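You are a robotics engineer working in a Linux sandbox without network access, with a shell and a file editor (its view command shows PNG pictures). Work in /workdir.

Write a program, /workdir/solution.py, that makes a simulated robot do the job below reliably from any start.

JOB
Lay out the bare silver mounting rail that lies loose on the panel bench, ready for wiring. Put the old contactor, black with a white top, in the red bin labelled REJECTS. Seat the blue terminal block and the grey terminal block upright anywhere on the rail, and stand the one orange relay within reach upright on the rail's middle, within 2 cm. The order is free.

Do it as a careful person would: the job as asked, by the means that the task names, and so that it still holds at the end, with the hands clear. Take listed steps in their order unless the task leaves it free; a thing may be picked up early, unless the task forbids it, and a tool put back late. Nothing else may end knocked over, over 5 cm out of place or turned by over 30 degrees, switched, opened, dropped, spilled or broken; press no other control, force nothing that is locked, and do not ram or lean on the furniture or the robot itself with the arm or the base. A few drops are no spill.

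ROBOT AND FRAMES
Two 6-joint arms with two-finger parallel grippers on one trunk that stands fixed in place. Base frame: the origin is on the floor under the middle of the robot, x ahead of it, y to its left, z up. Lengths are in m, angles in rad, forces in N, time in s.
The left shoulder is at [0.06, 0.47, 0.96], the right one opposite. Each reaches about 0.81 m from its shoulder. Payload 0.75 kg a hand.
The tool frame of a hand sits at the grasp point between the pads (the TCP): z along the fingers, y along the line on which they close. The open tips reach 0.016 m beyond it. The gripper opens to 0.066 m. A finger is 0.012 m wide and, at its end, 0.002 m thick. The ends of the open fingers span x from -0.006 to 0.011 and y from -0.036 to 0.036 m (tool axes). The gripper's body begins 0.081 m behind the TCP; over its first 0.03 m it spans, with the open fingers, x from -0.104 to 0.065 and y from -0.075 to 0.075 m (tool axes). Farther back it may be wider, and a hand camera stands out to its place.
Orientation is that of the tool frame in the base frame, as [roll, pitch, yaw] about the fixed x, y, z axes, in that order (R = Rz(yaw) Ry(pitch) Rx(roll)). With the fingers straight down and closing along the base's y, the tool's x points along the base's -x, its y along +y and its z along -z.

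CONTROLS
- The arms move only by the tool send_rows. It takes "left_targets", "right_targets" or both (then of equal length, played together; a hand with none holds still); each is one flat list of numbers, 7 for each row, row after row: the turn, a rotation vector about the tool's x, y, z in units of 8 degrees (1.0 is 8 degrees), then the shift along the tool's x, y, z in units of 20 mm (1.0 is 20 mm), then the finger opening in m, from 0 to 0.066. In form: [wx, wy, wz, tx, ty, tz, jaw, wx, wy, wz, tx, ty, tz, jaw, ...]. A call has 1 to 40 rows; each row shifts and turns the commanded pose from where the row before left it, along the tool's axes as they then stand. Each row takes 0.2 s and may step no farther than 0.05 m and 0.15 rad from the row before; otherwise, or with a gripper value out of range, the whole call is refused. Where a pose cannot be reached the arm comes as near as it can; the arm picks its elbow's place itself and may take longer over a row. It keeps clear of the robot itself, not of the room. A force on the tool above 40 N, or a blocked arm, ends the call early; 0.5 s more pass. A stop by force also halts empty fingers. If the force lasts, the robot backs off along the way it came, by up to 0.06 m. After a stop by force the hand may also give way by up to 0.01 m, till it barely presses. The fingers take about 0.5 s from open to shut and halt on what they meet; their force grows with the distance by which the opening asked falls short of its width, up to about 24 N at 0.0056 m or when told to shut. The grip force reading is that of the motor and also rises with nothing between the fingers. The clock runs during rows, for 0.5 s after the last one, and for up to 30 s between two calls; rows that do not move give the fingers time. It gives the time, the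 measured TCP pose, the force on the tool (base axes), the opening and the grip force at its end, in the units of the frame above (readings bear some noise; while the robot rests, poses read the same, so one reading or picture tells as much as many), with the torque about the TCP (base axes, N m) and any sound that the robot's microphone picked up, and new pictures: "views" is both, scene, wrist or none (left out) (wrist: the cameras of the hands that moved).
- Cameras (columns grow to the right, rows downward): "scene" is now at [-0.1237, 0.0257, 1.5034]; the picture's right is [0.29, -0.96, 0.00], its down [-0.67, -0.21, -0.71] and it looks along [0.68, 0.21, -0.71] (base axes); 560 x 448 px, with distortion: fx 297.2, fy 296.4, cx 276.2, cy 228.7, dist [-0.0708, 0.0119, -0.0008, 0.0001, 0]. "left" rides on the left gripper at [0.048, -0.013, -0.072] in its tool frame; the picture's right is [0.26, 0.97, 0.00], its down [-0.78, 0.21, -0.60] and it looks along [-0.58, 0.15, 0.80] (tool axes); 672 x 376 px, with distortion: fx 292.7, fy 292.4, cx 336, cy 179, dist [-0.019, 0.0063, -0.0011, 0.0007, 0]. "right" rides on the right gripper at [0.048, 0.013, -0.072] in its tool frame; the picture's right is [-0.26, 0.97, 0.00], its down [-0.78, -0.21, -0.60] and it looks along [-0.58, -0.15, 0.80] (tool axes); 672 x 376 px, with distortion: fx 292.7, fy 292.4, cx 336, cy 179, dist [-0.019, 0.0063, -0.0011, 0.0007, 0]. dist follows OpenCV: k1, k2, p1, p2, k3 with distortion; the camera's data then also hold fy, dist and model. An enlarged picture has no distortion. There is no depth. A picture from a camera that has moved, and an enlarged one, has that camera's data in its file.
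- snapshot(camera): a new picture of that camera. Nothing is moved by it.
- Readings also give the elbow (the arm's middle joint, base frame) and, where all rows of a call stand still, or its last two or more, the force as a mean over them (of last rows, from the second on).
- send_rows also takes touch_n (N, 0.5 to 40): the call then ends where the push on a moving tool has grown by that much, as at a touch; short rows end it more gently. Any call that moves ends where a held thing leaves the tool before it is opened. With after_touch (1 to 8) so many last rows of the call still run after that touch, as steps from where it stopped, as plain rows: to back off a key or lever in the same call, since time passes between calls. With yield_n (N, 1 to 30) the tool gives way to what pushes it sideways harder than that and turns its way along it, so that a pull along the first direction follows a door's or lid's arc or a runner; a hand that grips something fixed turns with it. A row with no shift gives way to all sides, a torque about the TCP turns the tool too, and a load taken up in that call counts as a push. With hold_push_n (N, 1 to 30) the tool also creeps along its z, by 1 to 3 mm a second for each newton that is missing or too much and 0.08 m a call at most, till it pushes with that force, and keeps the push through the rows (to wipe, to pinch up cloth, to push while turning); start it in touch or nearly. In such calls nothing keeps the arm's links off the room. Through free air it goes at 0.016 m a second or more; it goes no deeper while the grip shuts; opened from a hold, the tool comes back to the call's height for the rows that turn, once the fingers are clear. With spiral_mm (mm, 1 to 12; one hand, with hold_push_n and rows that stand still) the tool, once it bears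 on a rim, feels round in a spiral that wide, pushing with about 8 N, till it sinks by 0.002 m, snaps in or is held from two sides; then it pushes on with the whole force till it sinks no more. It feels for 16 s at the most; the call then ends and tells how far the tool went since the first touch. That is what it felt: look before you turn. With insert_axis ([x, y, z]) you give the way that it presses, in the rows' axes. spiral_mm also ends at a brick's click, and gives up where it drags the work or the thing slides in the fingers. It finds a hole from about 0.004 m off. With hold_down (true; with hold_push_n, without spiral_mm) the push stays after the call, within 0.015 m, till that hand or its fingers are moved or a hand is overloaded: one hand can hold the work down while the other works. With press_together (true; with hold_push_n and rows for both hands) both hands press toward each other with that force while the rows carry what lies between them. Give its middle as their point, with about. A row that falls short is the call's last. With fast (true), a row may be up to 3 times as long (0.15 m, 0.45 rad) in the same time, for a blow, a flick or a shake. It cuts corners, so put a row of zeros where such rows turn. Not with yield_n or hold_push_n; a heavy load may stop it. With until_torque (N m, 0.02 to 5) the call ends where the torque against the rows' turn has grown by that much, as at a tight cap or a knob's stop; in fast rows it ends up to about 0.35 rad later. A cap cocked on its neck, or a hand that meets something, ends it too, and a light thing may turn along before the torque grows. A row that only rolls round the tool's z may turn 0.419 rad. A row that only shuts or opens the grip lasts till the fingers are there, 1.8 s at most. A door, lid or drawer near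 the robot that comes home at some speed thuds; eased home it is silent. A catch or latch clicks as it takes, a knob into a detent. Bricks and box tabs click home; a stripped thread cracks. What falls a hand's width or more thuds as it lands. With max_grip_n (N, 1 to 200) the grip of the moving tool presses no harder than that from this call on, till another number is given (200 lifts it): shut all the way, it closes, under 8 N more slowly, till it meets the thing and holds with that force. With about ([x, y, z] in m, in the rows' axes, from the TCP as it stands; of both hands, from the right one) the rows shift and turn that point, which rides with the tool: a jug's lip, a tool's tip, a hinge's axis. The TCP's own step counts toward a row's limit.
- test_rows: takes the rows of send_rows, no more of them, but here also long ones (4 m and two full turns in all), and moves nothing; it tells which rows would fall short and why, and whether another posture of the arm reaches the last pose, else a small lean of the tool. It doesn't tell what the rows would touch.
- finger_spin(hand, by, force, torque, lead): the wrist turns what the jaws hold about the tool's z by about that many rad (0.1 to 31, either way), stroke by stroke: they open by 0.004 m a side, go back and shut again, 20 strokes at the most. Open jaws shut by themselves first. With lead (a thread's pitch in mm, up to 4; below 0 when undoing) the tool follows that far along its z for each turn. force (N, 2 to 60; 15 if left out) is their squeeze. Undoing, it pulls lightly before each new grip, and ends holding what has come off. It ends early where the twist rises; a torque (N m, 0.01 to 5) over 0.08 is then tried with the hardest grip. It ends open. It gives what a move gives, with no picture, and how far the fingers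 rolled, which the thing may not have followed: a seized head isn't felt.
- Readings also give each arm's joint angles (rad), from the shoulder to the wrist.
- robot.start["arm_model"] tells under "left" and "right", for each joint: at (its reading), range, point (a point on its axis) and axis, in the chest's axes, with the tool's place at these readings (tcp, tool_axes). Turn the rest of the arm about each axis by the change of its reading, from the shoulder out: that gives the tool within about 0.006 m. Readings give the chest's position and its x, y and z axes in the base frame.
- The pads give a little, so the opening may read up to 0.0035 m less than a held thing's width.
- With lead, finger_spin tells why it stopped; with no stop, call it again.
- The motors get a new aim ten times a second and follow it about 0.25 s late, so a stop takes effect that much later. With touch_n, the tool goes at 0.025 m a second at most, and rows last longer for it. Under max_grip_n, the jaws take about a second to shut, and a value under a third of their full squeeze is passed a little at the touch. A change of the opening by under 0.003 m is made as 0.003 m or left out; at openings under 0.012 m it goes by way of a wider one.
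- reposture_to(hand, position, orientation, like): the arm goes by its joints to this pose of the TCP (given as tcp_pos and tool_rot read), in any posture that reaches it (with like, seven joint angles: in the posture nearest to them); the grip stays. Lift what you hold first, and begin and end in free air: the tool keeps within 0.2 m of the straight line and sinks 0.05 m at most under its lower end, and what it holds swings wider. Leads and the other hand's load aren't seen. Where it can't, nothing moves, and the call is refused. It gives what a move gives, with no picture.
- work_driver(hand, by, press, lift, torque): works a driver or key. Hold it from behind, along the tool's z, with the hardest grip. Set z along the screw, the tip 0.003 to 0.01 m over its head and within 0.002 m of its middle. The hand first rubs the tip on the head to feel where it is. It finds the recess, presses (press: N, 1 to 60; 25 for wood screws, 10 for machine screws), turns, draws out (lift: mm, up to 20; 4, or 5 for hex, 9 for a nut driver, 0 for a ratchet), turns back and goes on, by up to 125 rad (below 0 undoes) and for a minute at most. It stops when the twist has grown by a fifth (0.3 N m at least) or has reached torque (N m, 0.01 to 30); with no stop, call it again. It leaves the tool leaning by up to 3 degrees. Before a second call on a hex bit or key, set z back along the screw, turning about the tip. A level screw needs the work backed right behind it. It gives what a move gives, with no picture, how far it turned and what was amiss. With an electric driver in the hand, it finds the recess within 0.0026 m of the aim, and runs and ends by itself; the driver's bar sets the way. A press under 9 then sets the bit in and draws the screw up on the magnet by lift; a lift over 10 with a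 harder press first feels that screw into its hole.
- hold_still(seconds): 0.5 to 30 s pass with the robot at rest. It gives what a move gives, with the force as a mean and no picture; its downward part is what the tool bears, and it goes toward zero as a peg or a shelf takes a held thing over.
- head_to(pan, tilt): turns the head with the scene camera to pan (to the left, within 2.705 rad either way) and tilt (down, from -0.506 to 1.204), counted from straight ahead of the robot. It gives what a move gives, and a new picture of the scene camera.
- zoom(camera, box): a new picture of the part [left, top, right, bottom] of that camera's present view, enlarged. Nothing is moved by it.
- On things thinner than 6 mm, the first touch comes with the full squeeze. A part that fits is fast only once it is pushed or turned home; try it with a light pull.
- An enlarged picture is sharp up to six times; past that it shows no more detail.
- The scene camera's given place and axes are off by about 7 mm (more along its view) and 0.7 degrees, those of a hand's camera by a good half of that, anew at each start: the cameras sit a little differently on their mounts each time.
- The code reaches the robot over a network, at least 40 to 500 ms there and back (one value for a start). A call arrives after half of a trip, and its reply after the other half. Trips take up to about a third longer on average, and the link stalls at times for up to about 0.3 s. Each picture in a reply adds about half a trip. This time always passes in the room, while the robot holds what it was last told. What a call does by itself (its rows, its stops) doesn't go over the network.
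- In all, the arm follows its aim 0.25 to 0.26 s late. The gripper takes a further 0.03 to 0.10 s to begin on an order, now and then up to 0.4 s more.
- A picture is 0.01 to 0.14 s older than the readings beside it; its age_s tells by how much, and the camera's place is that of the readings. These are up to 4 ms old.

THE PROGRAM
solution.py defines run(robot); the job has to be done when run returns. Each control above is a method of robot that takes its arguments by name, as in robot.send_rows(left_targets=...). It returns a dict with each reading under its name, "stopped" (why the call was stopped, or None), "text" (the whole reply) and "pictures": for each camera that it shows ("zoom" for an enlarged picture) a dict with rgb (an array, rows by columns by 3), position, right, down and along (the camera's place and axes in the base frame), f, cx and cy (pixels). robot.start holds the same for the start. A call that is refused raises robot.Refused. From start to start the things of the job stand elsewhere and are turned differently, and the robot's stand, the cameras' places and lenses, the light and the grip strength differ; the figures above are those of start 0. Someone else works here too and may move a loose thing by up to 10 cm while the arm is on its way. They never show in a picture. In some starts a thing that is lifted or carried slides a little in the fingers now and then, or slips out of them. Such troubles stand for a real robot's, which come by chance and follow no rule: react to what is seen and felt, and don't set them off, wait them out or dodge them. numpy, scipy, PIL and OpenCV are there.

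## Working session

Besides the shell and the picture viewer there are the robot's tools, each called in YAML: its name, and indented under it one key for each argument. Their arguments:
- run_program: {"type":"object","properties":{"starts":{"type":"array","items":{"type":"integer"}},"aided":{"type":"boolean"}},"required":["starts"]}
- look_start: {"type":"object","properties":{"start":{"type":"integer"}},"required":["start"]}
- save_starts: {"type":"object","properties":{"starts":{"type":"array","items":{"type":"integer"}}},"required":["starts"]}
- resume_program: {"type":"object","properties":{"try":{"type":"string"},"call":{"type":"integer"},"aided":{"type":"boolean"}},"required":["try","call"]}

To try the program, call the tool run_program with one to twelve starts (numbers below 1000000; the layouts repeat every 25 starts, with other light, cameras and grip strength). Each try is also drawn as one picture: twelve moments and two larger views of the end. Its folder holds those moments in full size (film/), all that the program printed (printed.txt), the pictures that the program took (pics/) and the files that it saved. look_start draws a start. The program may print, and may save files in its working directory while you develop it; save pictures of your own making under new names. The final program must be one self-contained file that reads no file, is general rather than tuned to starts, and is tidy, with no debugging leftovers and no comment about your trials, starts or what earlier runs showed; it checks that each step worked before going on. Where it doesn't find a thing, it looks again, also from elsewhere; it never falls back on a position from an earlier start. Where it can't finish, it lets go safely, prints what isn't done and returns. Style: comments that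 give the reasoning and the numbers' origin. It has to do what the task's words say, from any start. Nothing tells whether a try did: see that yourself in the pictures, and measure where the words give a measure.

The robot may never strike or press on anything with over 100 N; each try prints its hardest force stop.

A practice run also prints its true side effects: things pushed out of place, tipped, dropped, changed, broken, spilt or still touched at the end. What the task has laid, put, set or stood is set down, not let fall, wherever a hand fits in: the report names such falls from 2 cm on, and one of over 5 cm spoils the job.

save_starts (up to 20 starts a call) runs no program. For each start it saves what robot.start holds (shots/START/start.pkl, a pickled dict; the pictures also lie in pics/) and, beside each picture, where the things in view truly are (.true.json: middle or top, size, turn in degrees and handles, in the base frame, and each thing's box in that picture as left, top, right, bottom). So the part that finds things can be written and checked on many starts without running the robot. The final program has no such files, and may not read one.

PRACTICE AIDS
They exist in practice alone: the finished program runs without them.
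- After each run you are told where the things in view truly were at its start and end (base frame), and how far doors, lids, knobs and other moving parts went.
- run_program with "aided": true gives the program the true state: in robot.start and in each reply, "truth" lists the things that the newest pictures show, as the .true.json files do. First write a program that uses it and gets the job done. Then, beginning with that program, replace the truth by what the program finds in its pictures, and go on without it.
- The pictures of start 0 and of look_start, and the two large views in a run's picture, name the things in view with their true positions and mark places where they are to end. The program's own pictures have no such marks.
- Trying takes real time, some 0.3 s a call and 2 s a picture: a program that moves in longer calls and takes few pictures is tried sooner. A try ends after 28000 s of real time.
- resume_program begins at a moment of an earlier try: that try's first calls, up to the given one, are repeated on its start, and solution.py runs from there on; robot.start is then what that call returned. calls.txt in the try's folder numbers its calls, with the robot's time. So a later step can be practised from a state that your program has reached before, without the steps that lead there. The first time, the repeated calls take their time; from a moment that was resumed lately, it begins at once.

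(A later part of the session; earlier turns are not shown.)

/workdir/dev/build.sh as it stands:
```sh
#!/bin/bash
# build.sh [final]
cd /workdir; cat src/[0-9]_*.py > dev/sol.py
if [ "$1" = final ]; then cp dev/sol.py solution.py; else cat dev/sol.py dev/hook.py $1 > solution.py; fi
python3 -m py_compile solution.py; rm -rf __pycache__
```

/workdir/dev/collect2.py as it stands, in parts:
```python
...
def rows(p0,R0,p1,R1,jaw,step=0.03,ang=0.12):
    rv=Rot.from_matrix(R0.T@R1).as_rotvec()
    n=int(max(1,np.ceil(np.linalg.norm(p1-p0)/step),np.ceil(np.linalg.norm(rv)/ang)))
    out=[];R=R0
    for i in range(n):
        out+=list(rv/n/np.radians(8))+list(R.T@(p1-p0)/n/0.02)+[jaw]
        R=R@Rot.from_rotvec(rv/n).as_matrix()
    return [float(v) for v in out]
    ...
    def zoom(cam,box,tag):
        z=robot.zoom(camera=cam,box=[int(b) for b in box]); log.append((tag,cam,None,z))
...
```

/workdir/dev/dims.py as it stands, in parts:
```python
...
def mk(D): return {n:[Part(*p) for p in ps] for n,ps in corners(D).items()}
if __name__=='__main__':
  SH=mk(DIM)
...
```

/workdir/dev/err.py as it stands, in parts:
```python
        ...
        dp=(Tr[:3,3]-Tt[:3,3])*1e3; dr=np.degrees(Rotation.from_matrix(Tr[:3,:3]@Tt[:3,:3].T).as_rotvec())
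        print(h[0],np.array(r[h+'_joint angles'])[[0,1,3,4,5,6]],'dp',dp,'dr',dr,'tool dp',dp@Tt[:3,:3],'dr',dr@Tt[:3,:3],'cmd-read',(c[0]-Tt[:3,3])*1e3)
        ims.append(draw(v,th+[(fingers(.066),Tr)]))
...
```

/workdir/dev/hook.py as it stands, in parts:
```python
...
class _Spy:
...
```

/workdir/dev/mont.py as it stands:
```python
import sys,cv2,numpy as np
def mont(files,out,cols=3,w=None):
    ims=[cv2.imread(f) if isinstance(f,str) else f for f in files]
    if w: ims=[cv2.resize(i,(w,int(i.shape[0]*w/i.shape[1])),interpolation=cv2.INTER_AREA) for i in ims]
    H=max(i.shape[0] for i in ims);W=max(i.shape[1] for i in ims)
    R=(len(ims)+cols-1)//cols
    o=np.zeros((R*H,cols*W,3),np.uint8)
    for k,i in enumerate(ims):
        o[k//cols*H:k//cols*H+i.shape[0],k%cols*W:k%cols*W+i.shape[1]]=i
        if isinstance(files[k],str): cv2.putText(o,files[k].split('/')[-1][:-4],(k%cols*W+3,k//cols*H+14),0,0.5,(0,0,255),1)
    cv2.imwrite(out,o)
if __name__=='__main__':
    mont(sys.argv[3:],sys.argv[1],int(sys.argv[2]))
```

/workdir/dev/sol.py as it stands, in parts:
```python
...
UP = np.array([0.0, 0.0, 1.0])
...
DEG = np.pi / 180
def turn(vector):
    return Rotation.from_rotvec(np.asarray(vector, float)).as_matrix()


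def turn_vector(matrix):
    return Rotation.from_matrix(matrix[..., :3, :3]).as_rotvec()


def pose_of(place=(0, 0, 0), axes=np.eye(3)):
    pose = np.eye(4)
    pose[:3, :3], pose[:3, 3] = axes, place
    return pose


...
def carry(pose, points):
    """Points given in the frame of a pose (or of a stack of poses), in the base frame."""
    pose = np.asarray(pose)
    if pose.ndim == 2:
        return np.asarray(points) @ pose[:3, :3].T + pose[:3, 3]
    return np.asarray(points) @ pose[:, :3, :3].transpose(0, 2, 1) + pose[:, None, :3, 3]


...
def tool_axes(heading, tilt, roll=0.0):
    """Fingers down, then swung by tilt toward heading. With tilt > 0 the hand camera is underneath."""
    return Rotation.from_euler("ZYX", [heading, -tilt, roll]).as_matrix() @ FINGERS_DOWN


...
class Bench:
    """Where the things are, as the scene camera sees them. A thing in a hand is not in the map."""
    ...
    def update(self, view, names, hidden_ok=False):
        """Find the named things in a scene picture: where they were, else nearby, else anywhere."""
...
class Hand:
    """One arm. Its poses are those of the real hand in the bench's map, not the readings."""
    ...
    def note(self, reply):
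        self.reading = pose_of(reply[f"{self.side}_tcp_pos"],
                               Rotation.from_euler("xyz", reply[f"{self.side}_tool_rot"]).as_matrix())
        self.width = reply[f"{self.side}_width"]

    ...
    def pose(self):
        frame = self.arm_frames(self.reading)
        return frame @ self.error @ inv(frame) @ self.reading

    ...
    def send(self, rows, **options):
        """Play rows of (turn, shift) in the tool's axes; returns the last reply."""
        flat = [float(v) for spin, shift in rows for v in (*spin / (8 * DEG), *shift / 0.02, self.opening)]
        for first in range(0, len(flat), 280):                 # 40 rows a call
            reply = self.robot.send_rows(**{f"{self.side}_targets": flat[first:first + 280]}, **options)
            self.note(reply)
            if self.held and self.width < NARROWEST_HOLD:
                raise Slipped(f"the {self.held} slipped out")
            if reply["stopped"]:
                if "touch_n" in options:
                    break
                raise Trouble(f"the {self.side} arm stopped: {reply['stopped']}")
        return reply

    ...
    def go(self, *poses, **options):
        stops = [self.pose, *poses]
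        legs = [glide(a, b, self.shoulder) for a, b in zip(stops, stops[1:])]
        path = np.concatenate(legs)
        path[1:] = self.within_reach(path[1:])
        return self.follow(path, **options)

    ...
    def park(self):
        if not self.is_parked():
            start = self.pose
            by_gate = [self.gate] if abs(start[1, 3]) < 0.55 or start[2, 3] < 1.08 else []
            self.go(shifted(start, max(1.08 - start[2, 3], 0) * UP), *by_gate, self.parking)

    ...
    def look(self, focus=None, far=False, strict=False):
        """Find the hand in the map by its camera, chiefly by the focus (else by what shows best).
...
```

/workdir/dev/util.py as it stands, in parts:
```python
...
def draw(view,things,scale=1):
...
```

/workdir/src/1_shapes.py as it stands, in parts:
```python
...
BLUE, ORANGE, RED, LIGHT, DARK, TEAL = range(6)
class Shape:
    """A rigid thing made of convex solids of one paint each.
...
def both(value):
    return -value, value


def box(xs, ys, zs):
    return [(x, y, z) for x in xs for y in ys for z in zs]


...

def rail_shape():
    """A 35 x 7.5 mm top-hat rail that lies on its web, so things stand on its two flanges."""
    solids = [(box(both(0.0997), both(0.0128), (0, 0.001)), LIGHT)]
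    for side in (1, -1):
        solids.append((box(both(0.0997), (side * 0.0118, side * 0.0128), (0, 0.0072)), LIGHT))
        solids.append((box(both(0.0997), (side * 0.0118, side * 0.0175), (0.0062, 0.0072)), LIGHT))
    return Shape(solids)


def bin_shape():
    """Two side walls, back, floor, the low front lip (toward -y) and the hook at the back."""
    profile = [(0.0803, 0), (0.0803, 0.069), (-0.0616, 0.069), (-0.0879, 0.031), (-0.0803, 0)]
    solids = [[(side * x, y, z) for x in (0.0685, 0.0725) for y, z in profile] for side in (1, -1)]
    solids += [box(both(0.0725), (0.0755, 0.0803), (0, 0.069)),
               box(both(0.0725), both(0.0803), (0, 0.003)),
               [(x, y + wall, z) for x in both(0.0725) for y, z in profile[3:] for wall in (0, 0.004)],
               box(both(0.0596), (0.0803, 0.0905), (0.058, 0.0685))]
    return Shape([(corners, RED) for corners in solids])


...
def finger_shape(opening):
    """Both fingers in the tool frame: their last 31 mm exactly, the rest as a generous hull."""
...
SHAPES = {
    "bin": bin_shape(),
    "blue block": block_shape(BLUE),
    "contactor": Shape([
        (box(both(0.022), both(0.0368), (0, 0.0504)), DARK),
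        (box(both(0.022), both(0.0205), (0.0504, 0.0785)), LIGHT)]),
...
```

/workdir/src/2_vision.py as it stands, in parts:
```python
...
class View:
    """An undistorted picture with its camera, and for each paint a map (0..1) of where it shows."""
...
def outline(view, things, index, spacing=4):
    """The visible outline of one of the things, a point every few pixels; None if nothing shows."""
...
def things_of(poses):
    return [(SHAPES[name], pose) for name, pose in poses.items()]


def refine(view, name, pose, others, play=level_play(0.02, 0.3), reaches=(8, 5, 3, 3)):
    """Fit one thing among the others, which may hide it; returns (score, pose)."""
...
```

View /workdir/dev/a.png

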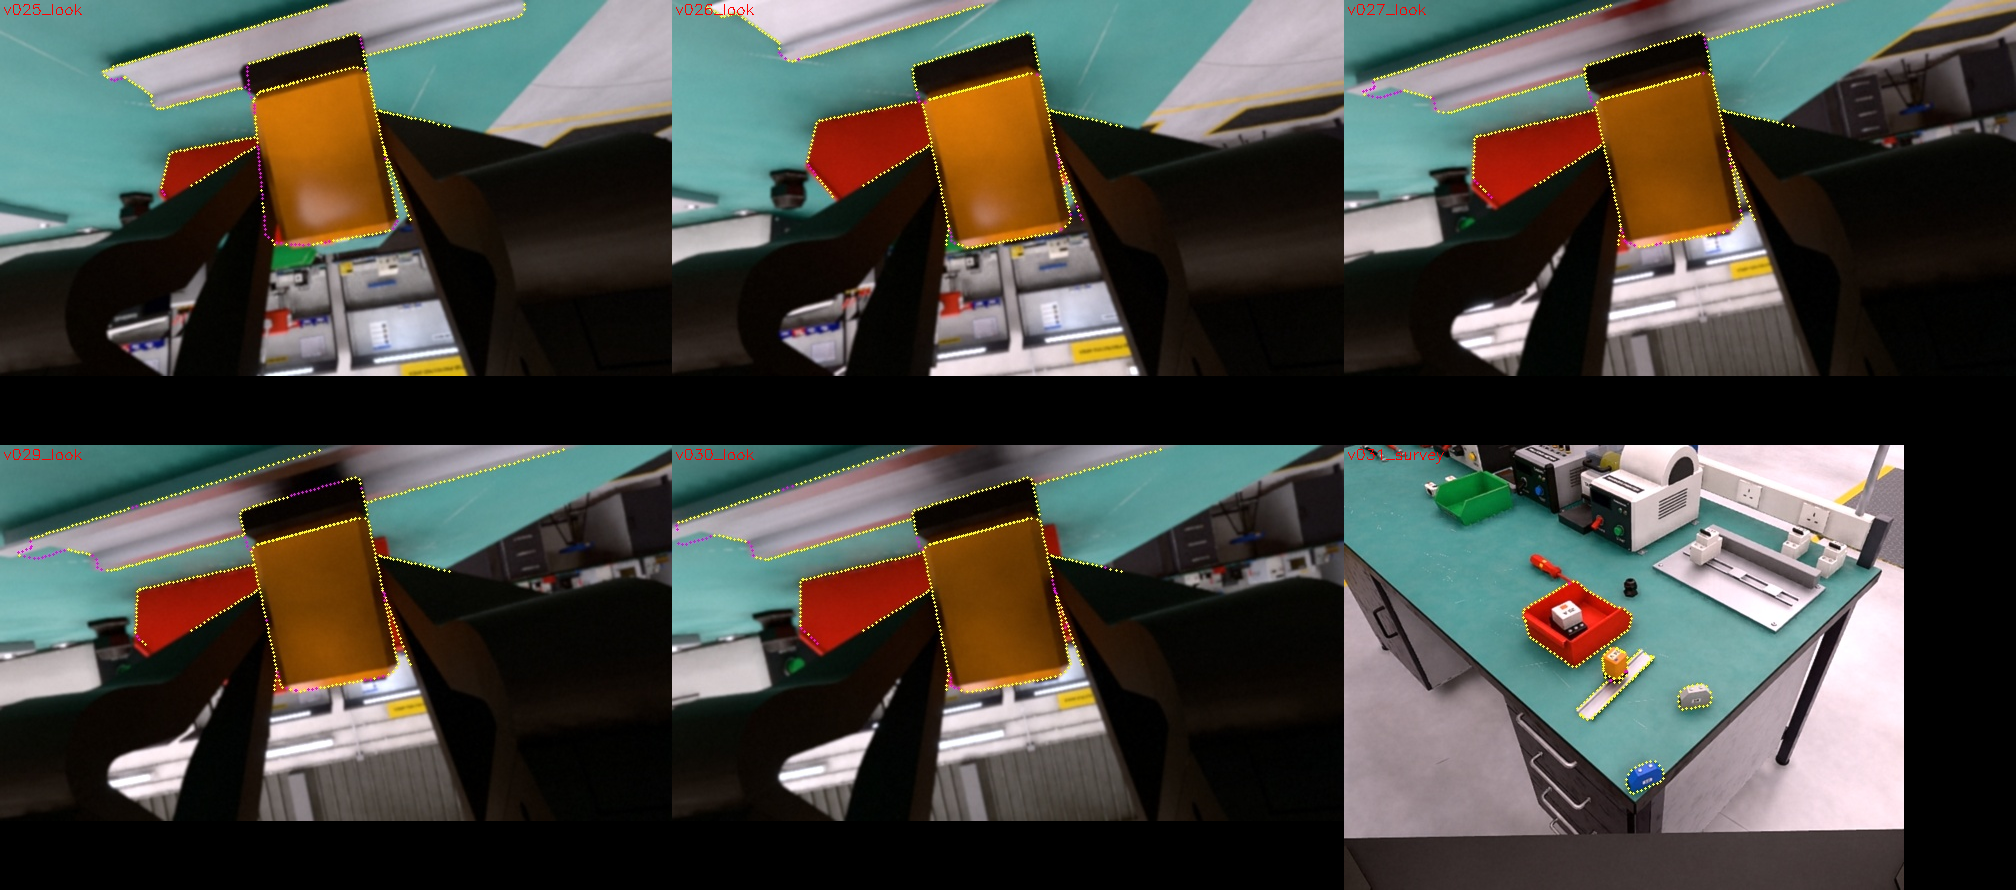

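```bash
cd /workdir/dev && cat > fric.py <<'E'
from util import *
import matplotlib; matplotlib.use('Agg')
import matplotlib.pyplot as plt
def fk(model,q,chest):
    T=np.eye(4); ax=[];pt=[]
    for j,a in zip(model['joints'],q):
        A=T[:3,:3]@j['axis']; P=carry(T,np.array(j['point'])); ax.append(A);pt.append(P+chest)
        T=pose_of(P,turn(A*(a-j['at'])))@pose_of(-P)@T
    return carry(T,np.array(model['tcp']))+chest,np.array(ax),np.array(pt)
def load(run):
    st,J=pickle.load(open(run+'/rows.pkl','rb')); out={'left':[],'right':[]}
    rd=lambda r,h:pose_of(r[h+'_tcp_pos'],Rotation.from_euler('xyz',r[h+'_tool_rot']).as_matrix())
    cmd={h:rd(st,h) for h in out}; bad={h:0 for h in out}
    for k,r in J:
        h='left' if 'left_targets' in k else 'right'
        for row in np.reshape(k[h+'_targets'],(-1,7)): cmd[h]=cmd[h]@pose_of(row[3:6]*.02,turn(row[:3]*8*DEG))
        R=rd(r,h)
        if 'commanded pose is now' in r['text']: cmd[h]=R
        elif r['stopped'] or 'short' in r['text']: bad[h]=1; print(r['stopped'],[l for l in r['text'].split('\n') if 'short' in l])
        if bad[h]: continue
        q=np.array(r[h+'_joint angles']); p,ax,pt=fk(st['arm_model'][h],q,np.array(st['chest position']))
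        I=[0,1,3,4,5,6]; Jm=np.vstack([np.cross(ax,R[:3,3]-pt).T,ax.T])[:,I]
        e=np.r_[(cmd[h]-R)[:3,3],turn_vector(cmd[h][:3,:3]@R[:3,:3].T)]
        tau=Jm.T@np.r_[r[h+'_force'],r[h+'_moment']]
        out[h].append((q[I],np.linalg.solve(Jm,e),e,tau,r[h+'_width'],norm(p-R[:3,3])))
    return st,out
if __name__=='__main__':
    fig,axs=plt.subplots(6,3,figsize=(18,11))
    for c,(run,h) in enumerate((('009_start12','left'),('009_start23','left'),('009_start23','right'))):
        st,o=load('../runs/'+run); o=o[h]
        if c==0: print(st['arm_model']['left'])
        q,d,e,tau=(np.array([x[i] for x in o]) for i in range(4)); print(max(x[5] for x in o))
        for j in range(6):
            a=axs[j,c]; dq=np.diff(q[:,j],prepend=q[0,j])
            a.plot(d[:,j]*1e3,'k-',lw=.5); a.scatter(range(len(d)),d[:,j]*1e3,c=np.where(dq>.003,'r',np.where(dq<-.003,'b','0.6')),s=14); a.grid()
    plt.tight_layout(); plt.savefig('a.png',dpi=90)
E
OMP_NUM_THREADS=1 python3 fric.py
```

```text
Traceback (most recent call last):
  File "/workdir/dev/fric.py", line 2, in <module>
    import matplotlib; matplotlib.use('Agg')
    ^^^^^^^^^^^^^^^^^
ModuleNotFoundError: No module named 'matplotlib'
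```

```bash
cd /workdir/dev && python3 - <<'E'
s=open('fric.py').read()
s=s.replace("import matplotlib; matplotlib.use('Agg')\nimport matplotlib.pyplot as plt\n","")
s=s[:s.index("if __name__")]+'''def plot(y,col,W=600,H=150):
    im=np.full((H,W,3),255,np.uint8); m=np.abs(y).max()*1.1+1e-9
    P=np.c_[np.linspace(25,W-5,len(y)),H/2-y/m*H/2].astype(int)
    cv2.line(im,(0,H//2),(W,H//2),(200,200,200)); cv2.polylines(im,[P.astype(np.int32)],False,(150,150,150))
    for p,c in zip(P,col): cv2.circle(im,tuple(int(v) for v in p),2,c,-1)
    cv2.putText(im,f'{m:.0f}',(0,12),0,.45,(0,0,0)); cv2.line(im,(0,H-1),(W,H-1),(0,0,0)); return im
if __name__=='__main__':
    cols=[]
    for c,(run,h) in enumerate((('009_start12','left'),('009_start23','left'),('009_start23','right'))):
        st,o=load('../runs/'+run); o=o[h]
        if c==0: print(st['arm_model']['left'])
        q,d,e,tau=(np.array([x[i] for x in o]) for i in range(4)); print(max(x[5] for x in o))
        cols.append(np.vstack([plot(d[:,j]*1e3,[(0,0,255) if v>.003 else (255,0,0) if v<-.003 else (120,120,120) for v in np.diff(q[:,j],prepend=q[0,j])]) for j in range(6)]))
    cv2.imwrite('a.png',np.hstack(cols))
'''
open('fric.py','w').write(s)
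E
OMP_NUM_THREADS=1 python3 fric.py
```

```text
Traceback (most recent call last):
  File "/workdir/dev/fric.py", line 34, in <module>
    st,o=load('../runs/'+run); o=o[h]
         ~~~~^^^^^^^^^^^^^^^^
  File "/workdir/dev/fric.py", line 19, in load
    q=np.array(r[h+'_joint angles']); p,ax,pt=fk(st['arm_model'][h],q,np.array(st['chest position']))
                                              ~~^^^^^^^^^^^^^^^^^^^^^^^^^^^^^^^^^^^^^^^^^^^^^^^^^^^^^
  File "/workdir/dev/fric.py", line 4, in fk
    for j,a in zip(model['joints'],q):
                   ~~~~~^^^^^^^^^^
KeyError: 'joints'
```

```bash
cd /workdir/dev && python3 -c "
import pickle; st,J=pickle.load(open('../runs/009_start12/rows.pkl','rb')); print(st['arm_model']['left'])"
```

```text
{'at': [0.05986, -0.25883, 0.0, 1.65352, -0.00122, 1.75475, 0.0569], 'range': [[-3.05433, 3.05433], [-1.81514, 1.22173], [0.0, 0.0], [0.03491, 3.10669], [-3.05433, 3.05433], [-1.8326, 2.19911], [-3.05433, 3.05433]], 'point': [[0.06, 0.47, -0.048], [0.06, 0.47, 0.0], [0.06, 0.47, 0.0], [0.0408, 0.4711, 0.3053], [0.2374, 0.4594, 0.3403], [0.3357, 0.4535, 0.3578], [0.3349, 0.4537, 0.253]], 'axis': [[0.0, 0.0, -1.0], [0.0598, 0.9982, 0.0], [0.0, 0.0, 0.0], [0.0598, 0.9982, 0.0], [-0.9828, 0.0589, -0.175], [0.0596, 0.9982, 0.0012], [0.0079, -0.0017, 1.0]], 'slides': [False, False, False, False, False, False, False], 'tcp': [0.3342, 0.4538, 0.158], 'tool_axes': [[-1.0, 0.002, 0.0071], [0.002, 1.0, 0.0017], [-0.0071, 0.0017, -1.0]]}
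```

```bash
cd /workdir/dev && python3 - <<'E'
s=open('fric.py').read()
s=s.replace("""    for j,a in zip(model['joints'],q):
        A=T[:3,:3]@j['axis']; P=carry(T,np.array(j['point'])); ax.append(A);pt.append(P+chest)
        T=pose_of(P,turn(A*(a-j['at'])))@pose_of(-P)@T""","""    for at,point,axis,a in zip(model['at'],model['point'],model['axis'],q):
        A=T[:3,:3]@axis; P=carry(T,np.array(point)); ax.append(A);pt.append(P+chest)
        T=pose_of(P,turn(A*(a-at)))@pose_of(-P)@T""").replace("        if c==0: print(st['arm_model']['left'])\n","")
open('fric.py','w').write(s)
E
OMP_NUM_THREADS=1 python3 fric.py
```

```text
stopped in row 5 (left hand): the force on the tool changed by as much as was asked; the commanded pose now lies on the row's line, as far along as the tool got []
stopped in row 5 (left hand): the force on the tool changed by as much as was asked; the commanded pose now lies on the row's line, as far along as the tool got []
stopped in row 4 (left hand): the force on the tool changed by as much as was asked; the commanded pose now lies on the row's line, as far along as the tool got []
stopped in row 5 (left hand): the force on the tool changed by as much as was asked; the commanded pose now lies on the row's line, as far along as the tool got []
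0.001127351434442311
stopped in row 3 (left hand): the force on the tool changed by as much as was asked; the commanded pose now lies on the row's line, as far along as the tool got []
stopped in row 3 (right hand): the force on the tool changed by as much as was asked; the commanded pose now lies on the row's line, as far along as the tool got []
stopped in row 7 (right hand): the force on the tool changed by as much as was asked; the commanded pose now lies on the row's line, as far along as the tool got []
0.0012508685355454698
stopped in row 3 (left hand): the force on the tool changed by as much as was asked; the commanded pose now lies on the row's line, as far along as the tool got []
stopped in row 3 (right hand): the force on the tool changed by as much as was asked; the commanded pose now lies on the row's line, as far along as the tool got []
stopped in row 7 (right hand): the force on the tool changed by as much as was asked; the commanded pose now lies on the row's line, as far along as the tool got []
0.001022884470316241
```

```bash
cd /workdir/dev && python3 - <<'E'
s=open('fric.py').read()
s=s.replace("; print(r['stopped'],[l for l in r['text'].split('\\n') if 'short' in l])","").replace("        if bad[h]: continue\n","").replace("norm(p-R[:3,3])))","bad[h]))")
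s=s.replace("; print(max(x[5] for x in o))","; ok=np.array([not x[5] for x in o]); print([(np.round(np.polyfit(d[ok,j],tau[ok,j],1),2).tolist(),round(np.corrcoef(d[ok,j],tau[ok,j])[0,1],2)) for j in range(6)], np.abs(d[ok]).max(0)*1e3)")
s=s.replace("plot(d[:,j]*1e3,","plot(tau[:,j]*100,")
open('fric.py','w').write(s)
E
OMP_NUM_THREADS=1 python3 fric.py | sed 's/np.float64//g'
```

```text
[([4.35, 0.01], (0.05)), ([-17.48, 0.26], (-0.16)), ([-278.54, 0.35], (-0.64)), ([-3.46, -0.02], (-0.19)), ([88.21, -0.17], (0.22)), ([0.16, -0.0], (0.03))] [22.7 40.9 19.  25.6 14.7 24. ]
[([3.2, 0.26], (0.02)), ([-88.81, 0.37], (-0.59)), ([-301.98, -0.07], (-0.9)), ([-13.39, -0.23], (-0.31)), ([86.07, 1.73], (0.38)), ([-1.62, -0.01], (-0.19))] [13.8 34.  21.  17.2 20.5 16.1]
[([24.97, -0.09], (0.38)), ([-79.8, 1.88], (-0.6)), ([-234.73, -2.14], (-0.69)), ([-10.77, 0.01], (-0.31)), ([130.93, 1.37], (0.39)), ([1.75, -0.01], (0.28))] [16.8 31.9 40.4 19.6 19.3 21.5]
```

View /workdir/dev/a.png

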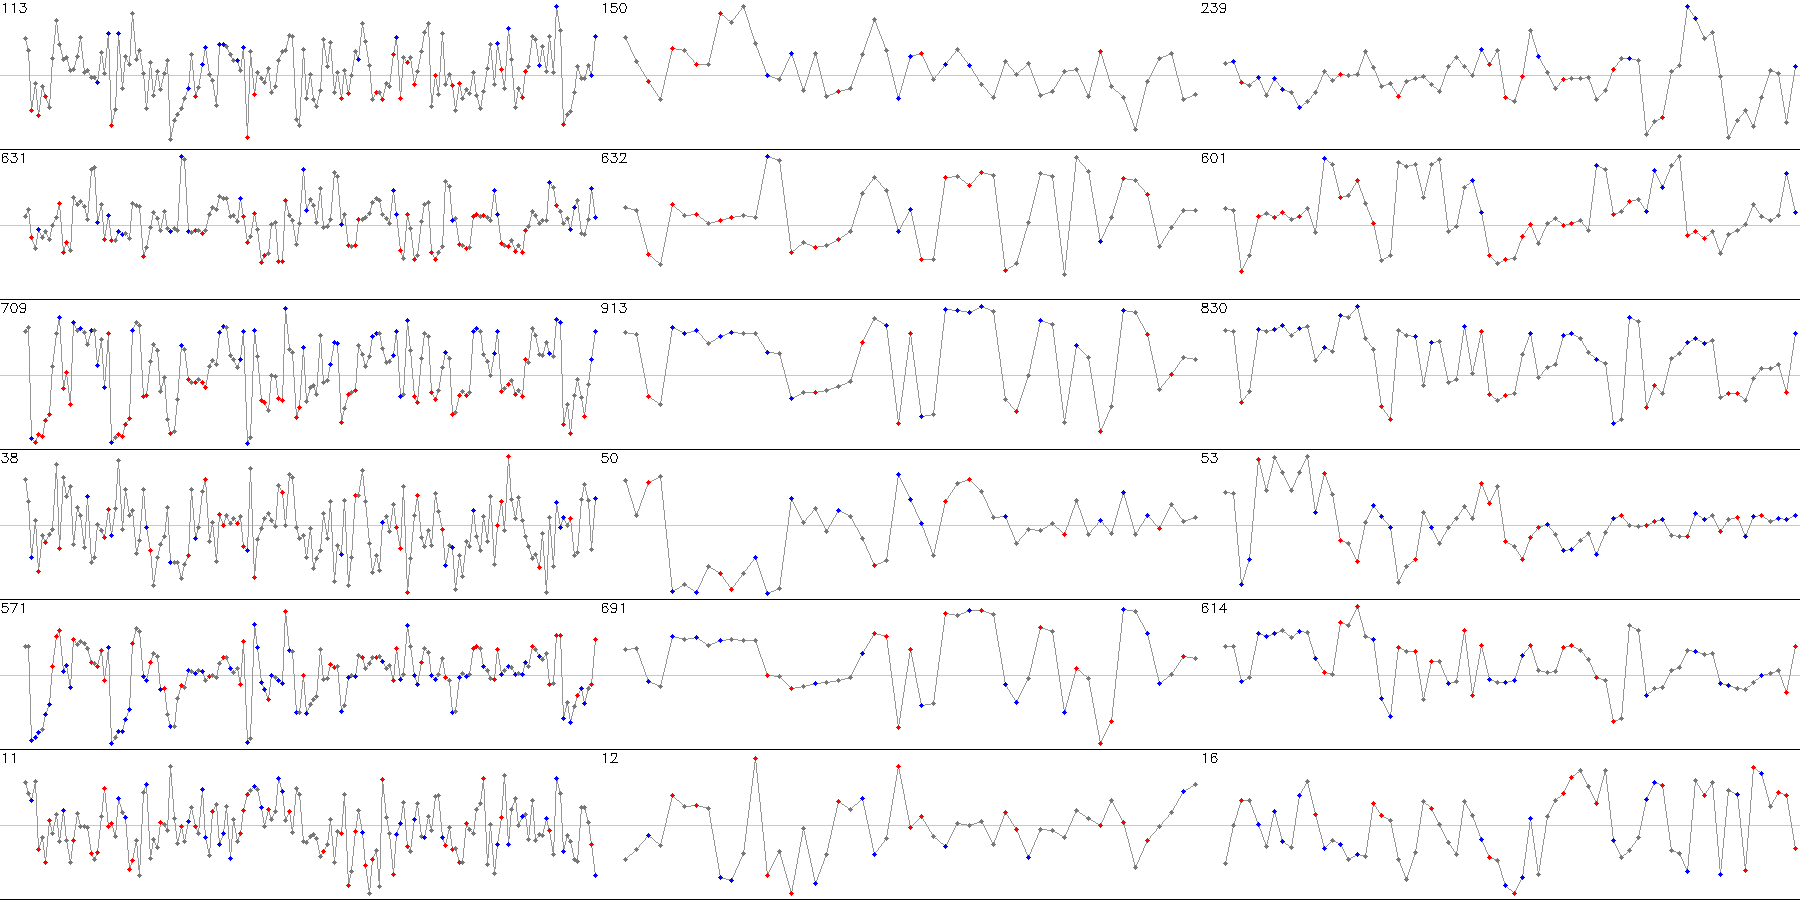

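```bash
cd /workdir && cat > dev/x1.py <<'E'

def run(robot):
    robot=_Spy(robot); b=Bench(robot); h=Hand(robot,"right",b); Hand(robot,"left",b).park()
    h.go(pose_of((0.47,-0.1,1.03),tool_axes(0.9,0.6)))
    R=h.reading[:3,:3]; out=np.array([np.cos(.73),np.sin(.73),0]); tan=np.cross(UP,out)
    def mv(*ds,still=0): h.send([(np.zeros(3),R.T@d) for d in ds]+[(np.zeros(3),np.zeros(3))]*still)
    for d in (UP,out,tan):
        for s in (1,-1,1):
            for k in range(8): mv(s*d*0.004)
        mv(*[-d*0.004]*8)
    for k in range(3): mv(*[UP*0.004]*8); mv(UP*0); mv(UP*0,still=6); mv(*[-UP*0.004]*8); mv(UP*0)
    for k in range(2): mv(UP*0.032); mv(-UP*0.032)
    _pk.dump(({a: b for a, b in robot.start.items() if a != "pictures"}, _J), open("rows.pkl", "wb"))
E
bash dev/build.sh dev/x1.py
```

```text
(no output)
```

run_program:
  starts: [23]

```text
start 23: the program ran to its end; ended at 102 s after 96 calls; force stops 0; side effects: none; picture: runs/010_start23/film.png
truly, at the start (base frame, m): contactor middle [0.385, -0.021, 0.9], turned 104.0 degrees; rejects bin top [0.616, 0.115, 0.863], turned 47.0 degrees; terminal block middle [0.248, -0.016, 0.882], turned -65.0 degrees; mounting rail middle [0.462, 0.03, 0.864], turned -37.0 degrees; terminal block middle [0.411, -0.111, 0.882], turned -79.0 degrees; relay middle [0.555, -0.177, 0.887], turned -84.0 degrees; picking bin middle [0.615, 0.116, 0.895], turned 47.0 degrees
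truly, at the end (base frame, m): contactor middle [0.385, -0.021, 0.9], turned 104.0 degrees; rejects bin top [0.616, 0.115, 0.863], turned 47.0 degrees; terminal block middle [0.248, -0.016, 0.882], turned -65.0 degrees; mounting rail middle [0.462, 0.03, 0.864], turned -37.0 degrees; terminal block middle [0.411, -0.111, 0.882], turned -79.0 degrees; relay middle [0.555, -0.177, 0.887], turned -84.0 degrees; picking bin middle [0.615, 0.116, 0.895], turned 47.0 degrees; cable gland middle [0.754, 0.005, 0.878], turned -135.0 degrees; top panel bench drawer middle [0.649, -0.025, 0.69], slid to 0.0 (shut 0.0, open 0.54); rail breaker middle [0.877, -0.184, 0.915], turned -135.0 degrees
truly, parts that move: top panel bench drawer slides from 0 (shut) to 540 (open) mm: 0 at the start, 0 to 0 on the way, 0 at the end
```

```bash
cd /workdir/dev && cat > t2.py <<'E'
from fric import *
run=sorted(glob.glob('../runs/01*'))[-1]; print(run)
st,o=load(run); o=o['right']; q,d,e,tau=(np.array([x[i] for x in o]) for i in range(4))
np.set_printoptions(precision=0)
dq=np.diff(q,axis=0,prepend=q[:1])
for k in list(range(1,18))+list(range(26,43))+list(range(51,68,2))+list(range(75,len(q))): print(k,'dq',dq[k]*1e3,'lead',d[k]*1e3,'e',(e[k,:3]*1e3))
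E
OMP_NUM_THREADS=1 python3 t2.py | sed 's/\. / /g; s/\.\]/]/g; s/  */ /g'
```

```text
../runs/010_start23
1 dq [-2 1 4 4 -3 -2] lead [-2 7 -2 -1 4 -4] e [ 1 -1 -3]
2 dq [ 0 0 -7 0 15 0] lead [-2 5 -4 -2 -1 -1] e [ 2 -0 -1]
3 dq [ 0 0 -11 0 13 0] lead [-1 4 -8 -6 1 3] e [ 2 -0 0]
4 dq [ 0 0 -14 0 12 2] lead [-0 4 -8 -8 3 5] e [ 2 -0 0]
5 dq [ 0 0 -8 -4 12 3] lead [-1 2 -9 -6 2 3] e [ 2 -0 2]
6 dq [ 0 0 -14 0 12 2] lead [-0 1 -7 -7 2 3] e [ 2 -0 2]
7 dq [ -2 2 -14 0 16 2] lead [-0 1 -7 -6 -1 2] e [ 2 -0 2]
8 dq [ 0 0 -7 -2 10 1] lead [ 1 1 -13 -7 3 3] e [2 1 4]
9 dq [ 0 0 -2 0 -3 0] lead [ 1 0 3 -6 -7 2] e [ 1 0 -1]
10 dq [ 0 0 9 0 -14 0] lead [ 0 1 7 -4 -6 -0] e [ 0 -0 -3]
11 dq [ 0 0 12 0 -12 0] lead [ 1 1 9 -5 -7 -1] e [-0 -0 -4]
12 dq [ 0 0 10 0 -12 -1] lead [ 0 2 10 0 -8 -7] e [-0 -0 -4]
13 dq [ 0 0 14 2 -16 -2] lead [ 1 4 5 -3 -4 -3] e [ 0 -0 -4]
14 dq [ 0 0 7 0 -11 -2] lead [ 0 5 10 -1 -6 -6] e [-0 -0 -6]
15 dq [ 0 0 9 2 -12 -3] lead [ 1 5 15 -1 -8 -5] e [-1 -1 -8]
16 dq [ 0 0 14 2 -12 -4] lead [ 0 6 11 -1 -7 -4] e [-0 -1 -7]
17 dq [0 0 2 0 2 0] lead [ 1 5 -1 -5 2 0] e [ 0 -0 -3]
26 dq [ 0 9 -3 0 0 0] lead [ 1 12 -11 -3 1 -1] e [ 2 2 -2]
27 dq [ 0 12 -21 0 7 0] lead [ 1 13 -10 -3 -0 -1] e [ 2 2 -3]
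28 dq [ 0 12 -16 0 4 0] lead [ 1 16 -18 -4 5 0] e [ 3 3 -3]
29 dq [ 0 18 -26 0 8 0] lead [ 2 12 -12 -5 3 1] e [ 2 2 -2]
30 dq [ 0 14 -19 0 7 2] lead [ 2 14 -14 -6 4 5] e [ 2 2 -2]
31 dq [ 0 14 -25 0 7 0] lead [ 2 14 -15 -6 4 5] e [ 2 2 -2]
32 dq [ 0 19 -26 -2 9 3] lead [ 2 11 -12 -5 4 2] e [ 1 2 -2]
33 dq [ 0 14 -23 -2 9 2] lead [ 3 11 -12 -8 3 5] e [ 1 2 -2]
34 dq [0 0 2 0 0 0] lead [ 3 -4 8 -6 -4 3] e [-1 -0 -1]
35 dq [ 0 0 28 0 -9 0] lead [ 2 -19 6 -3 -5 -1] e [-1 -1 9]
36 dq [ 0 0 21 0 -9 0] lead [ 2 -34 8 -2 -4 -3] e [-3 -1 17]
37 dq [ 0 -14 21 2 -5 0] lead [ 2 -35 11 -3 -8 -1] e [-2 -1 16]
38 dq [ 0 -16 21 0 -7 -2] lead [ 1 -35 12 -0 -9 -6] e [-3 -1 16]
39 dq [ 0 -14 21 0 -7 -1] lead [ 1 -34 10 -1 -5 -5] e [-3 -2 16]
40 dq [ 0 -17 24 2 -9 -2] lead [ 2 -31 7 -3 -4 -1] e [-2 -1 15]
41 dq [ 0 -12 20 0 -5 -2] lead [ 1 -34 10 -2 -6 -3] e [-2 -2 15]
42 dq [ 0 0 -4 0 0 0] lead [ 1 -19 -7 -2 -1 -2] e [ 0 1 13]
51 dq [ 5 -2 3 -1 -2 6] lead [ 5 -32 7 -7 -6 5] e [-3 -0 15]
53 dq [ 9 -2 2 -6 -2 10] lead [ 5 -31 7 -8 -7 5] e [-3 -0 15]
55 dq [ 9 0 2 -7 -3 11] lead [ 4 -30 3 -7 -2 5] e [-2 -1 15]
57 dq [ 7 0 0 -5 0 13] lead [ 6 -28 2 -7 -5 4] e [-2 1 15]
59 dq [-3 0 0 0 0 -5] lead [ -1 -27 3 -1 -5 -3] e [-1 -1 15]
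61 dq [ -9 0 -1 7 0 -12] lead [ -2 -27 3 -2 -3 -2] e [-0 -2 14]
63 dq [-7 0 0 6 1 -8] lead [ -2 -26 3 -2 -2 -5] e [-0 -2 13]
65 dq [ -8 0 0 5 0 -10] lead [ -1 -26 5 -3 -3 -2] e [-1 -2 13]
67 dq [ 2 -2 0 -1 0 4] lead [ 6 -25 3 -7 -0 5] e [-3 0 12]
75 dq [-66 2 -1 53 4 -91] lead [ -1 -21 2 -7 -2 1] e [-0 -2 11]
76 dq [ -4 0 -86 -5 99 12] lead [ 2 -29 -7 -13 -0 10] e [-0 -1 19]
77 dq [ 0 -2 -2 0 2 0] lead [ 2 -28 -7 -13 0 10] e [-0 -1 18]
78 dq [ 0 0 -1 0 0 0] lead [ 2 -27 -5 -11 -0 8] e [-1 -1 17]
79 dq [ 0 -1 83 5 -96 -10] lead [ 2 -17 5 -6 -5 -0] e [-1 -1 8]
80 dq [ 0 -2 0 0 0 0] lead [ 2 -17 4 -6 -4 0] e [-1 -1 8]
81 dq [ 0 0 -80 -7 94 14] lead [ 2 -24 -11 -9 3 4] e [-0 -1 17]
82 dq [ 0 0 -2 0 2 0] lead [ 3 -25 -6 -10 -0 6] e [-1 -1 16]
83 dq [ 0 0 -1 0 0 0] lead [ 2 -23 -7 -11 1 6] e [-1 -1 15]
84 dq [ 0 -2 82 7 -94 -16] lead [ 3 -14 9 -7 -8 2] e [-1 -1 5]
85 dq [0 0 0 0 0 0] lead [ 3 -14 8 -7 -8 2] e [-1 -1 5]
86 dq [ 0 0 -77 -5 92 12] lead [ 2 -22 -10 -12 1 9] e [ 0 -1 16]
87 dq [ 0 -2 -2 0 0 0] lead [ 3 -20 -11 -12 2 9] e [ 0 -0 15]
88 dq [ 0 0 -2 0 2 0] lead [ 3 -21 -7 -13 0 9] e [-0 -1 14]
89 dq [ 0 -1 81 7 -94 -12] lead [ 3 -11 8 -9 -7 4] e [-1 -1 4]
90 dq [ 0 0 0 0 -2 0] lead [ 3 -11 7 -9 -6 4] e [-1 -1 4]
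91 dq [ 0 1 -81 -6 94 9] lead [ 3 -18 -10 -12 5 10] e [-0 -1 13]
92 dq [ 0 -1 82 6 -92 -13] lead [ 3 -11 8 -9 -9 6] e [-1 -0 4]
93 dq [ -1 0 -78 -7 89 18] lead [ 3 -19 -12 -13 6 8] e [-0 -0 14]
94 dq [ 1 0 70 5 -84 -14] lead [ 3 -11 17 -5 -14 -0] e [-2 -1 1]
```

```bash
cd /workdir && python3 - <<'E'
p='src/1_shapes.py'; s=open(p).read()
a=s.index('def rail_shape'); b=s.index('def bin_shape')
s=s[:a]+'''def rail_shape():
    """A 35 x 7.5 mm top-hat rail that lies on its web, so things stand on its two flanges."""
    def strips(ys, zs, paint):
        return [(box(both(0.0997), side * np.array(ys), zs), paint) for side in (1, -1)]

    # From outside its shiny walls mirror the mat, so they count as mat and give no outline.
    return Shape([(box(both(0.0997), both(0.0122), (0, 0.001)), LIGHT)]
                 + strips((0.0118, 0.0124), (0.001, 0.0062), LIGHT) + strips((0.0118, 0.0175), (0.0062, 0.0072), LIGHT)
                 + strips((0.0124, 0.0132), (0, 0.0062), TEAL), traced=5)


'''+s[b:]
open(p,'w').write(s)
p='src/2_vision.py'; s=open(p).read()
s=s.replace('''                weights = np.full(len(misses), 0.02) if reach is None \\
                    else (3 / reach) / (1 + (4 * misses / reach) ** 2)
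''','''                # Points of one edge share their error, so each counts as a fraction of a measurement.
                weights = np.full(len(misses), 0.02) if reach is None \\
                    else (0.5 / reach) / (1 + (4 * misses / reach) ** 2)
''')
open(p,'w').write(s)
E
bash dev/build.sh; cd dev; cat >> util.py <<'E'
def replay(f):
    (state,poses,focus,k),pic,reply=pickle.load(open(f,'rb'))
    pic=dict(pic); pic['rgb']=cv2.imdecode(pic['rgb'],1)
    class R:
        start={'head pan, tilt':[0,0]}
        def send_rows(**k): return {**reply,'pictures':{state['side']:pic}}
    b=Bench(R); b.poses=poses
    h=Hand.__new__(Hand); vars(h).update(state); h.robot=R; h.bench=b
    def picture():
        h.note(reply); h.v=View(pic,close=True); h.v.pose=h.mount; return h.v
    h.picture=picture
    return h,focus,k
def shown(h):
    T=h.v.pose@inv(h.mount)
    return things_of(h.bench.poses)+[(finger_shape(round(h.width,4)),T)]+([(SHAPES[h.held],T@h.grip)] if h.held else [])
E
cat > t3.py <<'E'
from util import *
ims=[]
for n in (25,26,29):
    h,focus,k=replay(f'../runs/009_start23/look{n:03d}.pkl'); v=h.picture()
    if n==25: g0=h.grip
    others=[(finger_shape(round(h.width,4)),np.eye(4))]+[(s,inv(h.pose)@p) for s,p in things_of(h.bench.poses)]
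    play=np.array([0.006,0.002,0.006,0.02,0.15,0.02]); o=''
    for sw in (-24,-12,0,6,12,24):
        sc,g=refine(v,'relay',pose_of(axes=turn((0,sw*DEG,0)))@g0,others,play,(20,12,8,5,3,3))
        o+=f' {sw}:{sc:.2f}/{np.degrees(turn_vector(g@inv(g0)))[1]:.1f}'
    print(n,o)
for n in (25,26,27,28,29,30):
    h,focus,k=replay(f'../runs/009_start23/look{n:03d}.pkl'); p0=h.pose
    if n>25: h.error=E; h.bench.poses=P; h.grip=G; p0=h.pose
    h.look(focus,**k); E,P,G=h.error,h.bench.poses,h.grip
    print(n,(h.pose-p0)[:3,3]*1e3,np.degrees(turn_vector(h.pose@inv(p0))),'relay',(inv(P['rail'])@h.pose@G)[:3,3]*1e3); ims.append(draw(h.v,shown(h)))
mont(ims[::2],'a.png',3)
# contactor in the bin
P,top,cl=pickle.load(open('../runs/009_start23/map031.pkl','rb'))
f=sorted(glob.glob('../runs/009_start23/pics/*zoom.json')); print([x[-13:-10] for x in f])
E
OMP_NUM_THREADS=1 python3 t3.py; grep survey ../runs/009_start23/dev.txt | cut -c1-250; cat ../runs/009_start23/pics/009_zoom.json | head -c 700
```

```text
25  -24:0.79/0.4 -12:0.79/0.6 0:0.78/0.9 6:0.79/1.1 12:0.79/1.7 24:0.93/16.0
26  -24:0.81/0.3 -12:0.81/0.6 0:0.81/0.9 6:0.81/1.0 12:0.81/1.8 24:0.92/16.6
29  -24:0.74/-23.5 -12:0.69/4.9 0:0.81/12.9 6:0.86/16.3 12:0.85/17.0 24:0.85/17.7
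25 [-0.1  3.5  1.3] [-1.   1.1  0.2] relay [ 3.8 25.7 47.5]
26 [ 1.5  0.  -0.8] [-0.  0. -0.] relay [-0.1 -2.4 55.4]
27 [-0.2  0.1  2. ] [0.1 0.1 0.1] relay [ 3.8  1.7 21.5]
28 [-0.7 -0.6  0.3] [-0.3 -0.2 -0.2] relay [-12.9 -13.5  12.6]
29 [ 0.3 -0.2  0. ] [-0.2 -0.2 -0.1] relay [-10.4 -11.5   8.9]
30 [ 0.5 -0.5 -0.4] [-0.2 -0.1 -0.2] relay [-10.3 -16.   13.2]
['009', '040', '041', '081', '082', '128', '129']
survey1 bin 1.00 627,115,0 y47 l0 | blue 1.00 257,-16,0 y115 l0 | cont 0.98 393,-21,0 y104 l0 | rela 0.88 563,-177,-0 y95 l0 | rail 0.99 472,30,0 y143 l0 | grey 0.90 420,-111,-0 y100 l0  7s
survey10 bin 0.98 626,115,0 y47 l0 | blue 1.00 257,-16,0 y115 l0 | rela 0.92 563,-177,-0 y95 l0 | rail 0.99 472,30,0 y143 l0 | grey 0.95 419,-111,-0 y101 l0 MISSING 34s
survey20 bin 1.00 627,115,0 y47 l0 | blue 1.00 257,-16,0 y115 l0 | rail 1.00 473,30,-0 y143 l0 | grey 0.90 419,-111,-0 y100 l0 | rela 0.95 447,-7,-0 y-31 l90 MISSING 19s
survey31 bin 1.00 627,115,0 y47 l0 | blue 1.00 257,-16,0 y115 l0 | rail 0.99 473,30,-0 y143 l0 | grey 1.00 419,-111,-0 y101 l0 | rela 0.91 491,34,8 y142 l0 MISSING 22s
{"position": [-0.1207, -0.0019, 1.502], "right": [-0.0222, -0.9998, 0.0], "down": [-0.7171, 0.0159, -0.6967], "along": [0.6966, -0.0155, -0.7173], "f": 454.4, "cx": 297.1, "cy": 227.2, "age_s": 0.043}
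```

```bash
cd /workdir/runs; cat 009_start23/printed.txt; sed -n '/survey10/,/look25/p' 009_start23/dev.txt | cut -c1-215 | sed 's/  */ /g' | grep -v '^ go [0-9]mm' | tail -36; python3 ../dev/mont.py ../dev/b.png 3 009_start23/v01[689]* 009_start23/v02[04]* 009_start23/pics/041_zoom.png
```

```text
the rail is not where it was
 go 14mm miss [-1.2 0.4 1.1] 0.2deg F [-15.3, -9.0, 0.8] t=91 
 look13 relay dp [0. 0.8 0.4] dr [-0.2 0.3 0. ] bin1.00/34 rela0.94/156 fing1.00/106
 go 30mm miss [ 0.2 0.7 -0.3] 0.6deg F [-15.2, -10.6, 1.6] t=95 
 look14 relay dp [-0.5 -0.2 -0.1] dr [ 0.3 -0.1 0. ] rela0.88/199 fing1.00/106
 fingers 0 -> 35.0
 go 29mm miss [ -1.1 -3.9 -27.5] 2.7deg F [0.6, 0.3, -10.1] t=99 
 SET cost 1.5 rail [472.2 29.9]
 go 221mm miss [-0.8 -1.3 24.2] 2.6deg F [-15.6, -18.5, -4.5] t=104 
 look15 rail far dp [ 3.4 -3.8 -1.3] dr [ 0.2 -1.6 -0.9] bin0.93/76 rail1.00/87 fing1.00/58 held0.87/212 dgrip [ 0.3 -0.1 1.6] [ 0.2 -2.2 0. ] low 70.3 lean 6.2
 go 50mm miss [-1.3 2.4 1.8] 0.5deg F [-19.3, -23.6, -4.5] t=106 
 look16 rail dp [ 0.9 -1.4 -0.4] dr [ 0. 0.3 -0.2] bin0.85/95 rail0.96/159 fing1.00/57 held0.85/212 dgrip [-0.1 0.1 0.1] [-0.2 -0.2 -0.1] low 32.6 lean 0.5
 go 13mm miss [0.4 1.1 2. ] 0.4deg F [-9.3, -10.9, 1.4] t=109 
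 go 10mm miss [-1.7 -1.6 -9.4] 1.0deg F [-6.1, -9.2, -7.4] t=113 
 look17 rail dp [-0.5 -0.3 -0. ] dr [ 0.2 -0.3 -0. ] bin0.67/68 rail0.94/190 fing1.00/58 held0.86/212 dgrip [-0.1 0.1 0.1] [-0.1 -0.1 -0. ] low 9.8 lean 0.5
 go 10mm miss [-1.3 -0.1 -3.3] 0.5deg F [-4.6, -5.9, -7.1] t=115 
 look18 rail dp [-0.9 0.5 0.9] dr [-0.4 -0.1 -0.1] bin0.83/61 rail0.93/183 fing1.00/57 held0.91/199 dgrip [ 0.3 0. -0.3] [-0.1 0.6 -0.1] low 19.8 lean 1.2
 go 18mm miss [ 0.3 1.4 18.4] 1.0deg F [0.9, 1.8, 0.2] stopped in row 3 (right hand): the force on the tool changed by as much as was asked; the commanded pose now lies on the row's line, as far along as the too
 look19 rail dp [ 0.6 1. -0.5] dr [-0.1 0.1 0.2] bin0.84/69 rail0.94/184 fing1.00/58 held0.91/199 dgrip [0. 0. 0.] [-0. 0. 0.] low 20.0 lean 1.0
 fingers 59 -> 59.0
 go 54mm miss [ 0.4 0. -20. ] 1.7deg F [6.3, 7.7, -6.5] t=125 
 go 853mm miss [ -6.5 -4.9 -15.7] 4.1deg F [-3.4, 13.9, -11.0] t=132 
survey20 bin 1.00 627,115,0 y47 l0 | blue 1.00 257,-16,0 y115 l0 | rail 1.00 473,30,-0 y143 l0 | grey 0.90 419,-111,-0 y100 l0 | rela 0.95 447,-7,-0 y-31 l90 MISSING 19s
MOVE relay right cost 25.1 w35 gc0 skew 0 tilt -38 reach 0.450 -> None [ 604. -100.]
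 go 756mm miss [ 2.9 -6.3 -3.6] 1.0deg F [0.7, 1.4, 5.4] t=150 
 look21 relay far dp [ 1.1 -3.2 0.1] dr [1. 0.5 0.6] rail0.99/77 grey1.00/65 rela0.73/106 fing1.00/106
 go 50mm miss [ 3.7 -1.5 1.4] 0.3deg F [2.2, 0.0, 5.7] t=152 
 look22 relay dp [-1.4 1.6 -2.4] dr [-0.6 -0.3 -0.1] rail1.00/52 grey0.89/79 rela0.80/146 fing1.00/106
 go 14mm miss [-3.8 -1.8 -3.1] 0.5deg F [-6.4, -8.1, 3.4] t=154 
 look23 relay dp [-0.1 -2. -1.5] dr [ 2.1 -0.7 -0.3] rail1.00/59 grey0.88/77 rela0.81/166 fing1.00/106
 go 28mm miss [ 1. -3.2 2.5] 0.7deg F [-11.0, -12.9, 1.9] t=161 
 look24 relay dp [-0.3 0.7 1.5] dr [-0.9 -0.5 0.1] rail1.00/79 grey0.93/60 rela0.74/210 fing1.00/106
 fingers 0 -> 35.0
 go 29mm miss [ -2.8 -1.2 -25.5] 2.6deg F [4.0, 2.8, -9.8] t=167 
 SET cost 2.5 rail [472. 30.7]
 go 79mm miss [-0.3 1.7 1.3] 0.3deg F [16.4, 20.6, -1.6] t=175 
 look25 rail far dp [-2.6 0.1 0.8] dr [0.2 0.5 0.8] bin0.97/65 rail0.96/217 fing1.00/57 held0.78/204 dgrip [-0.8 -0.4 3.1] [ 0.3 0.8 -0.4] low 46.6 lean 1.1
```

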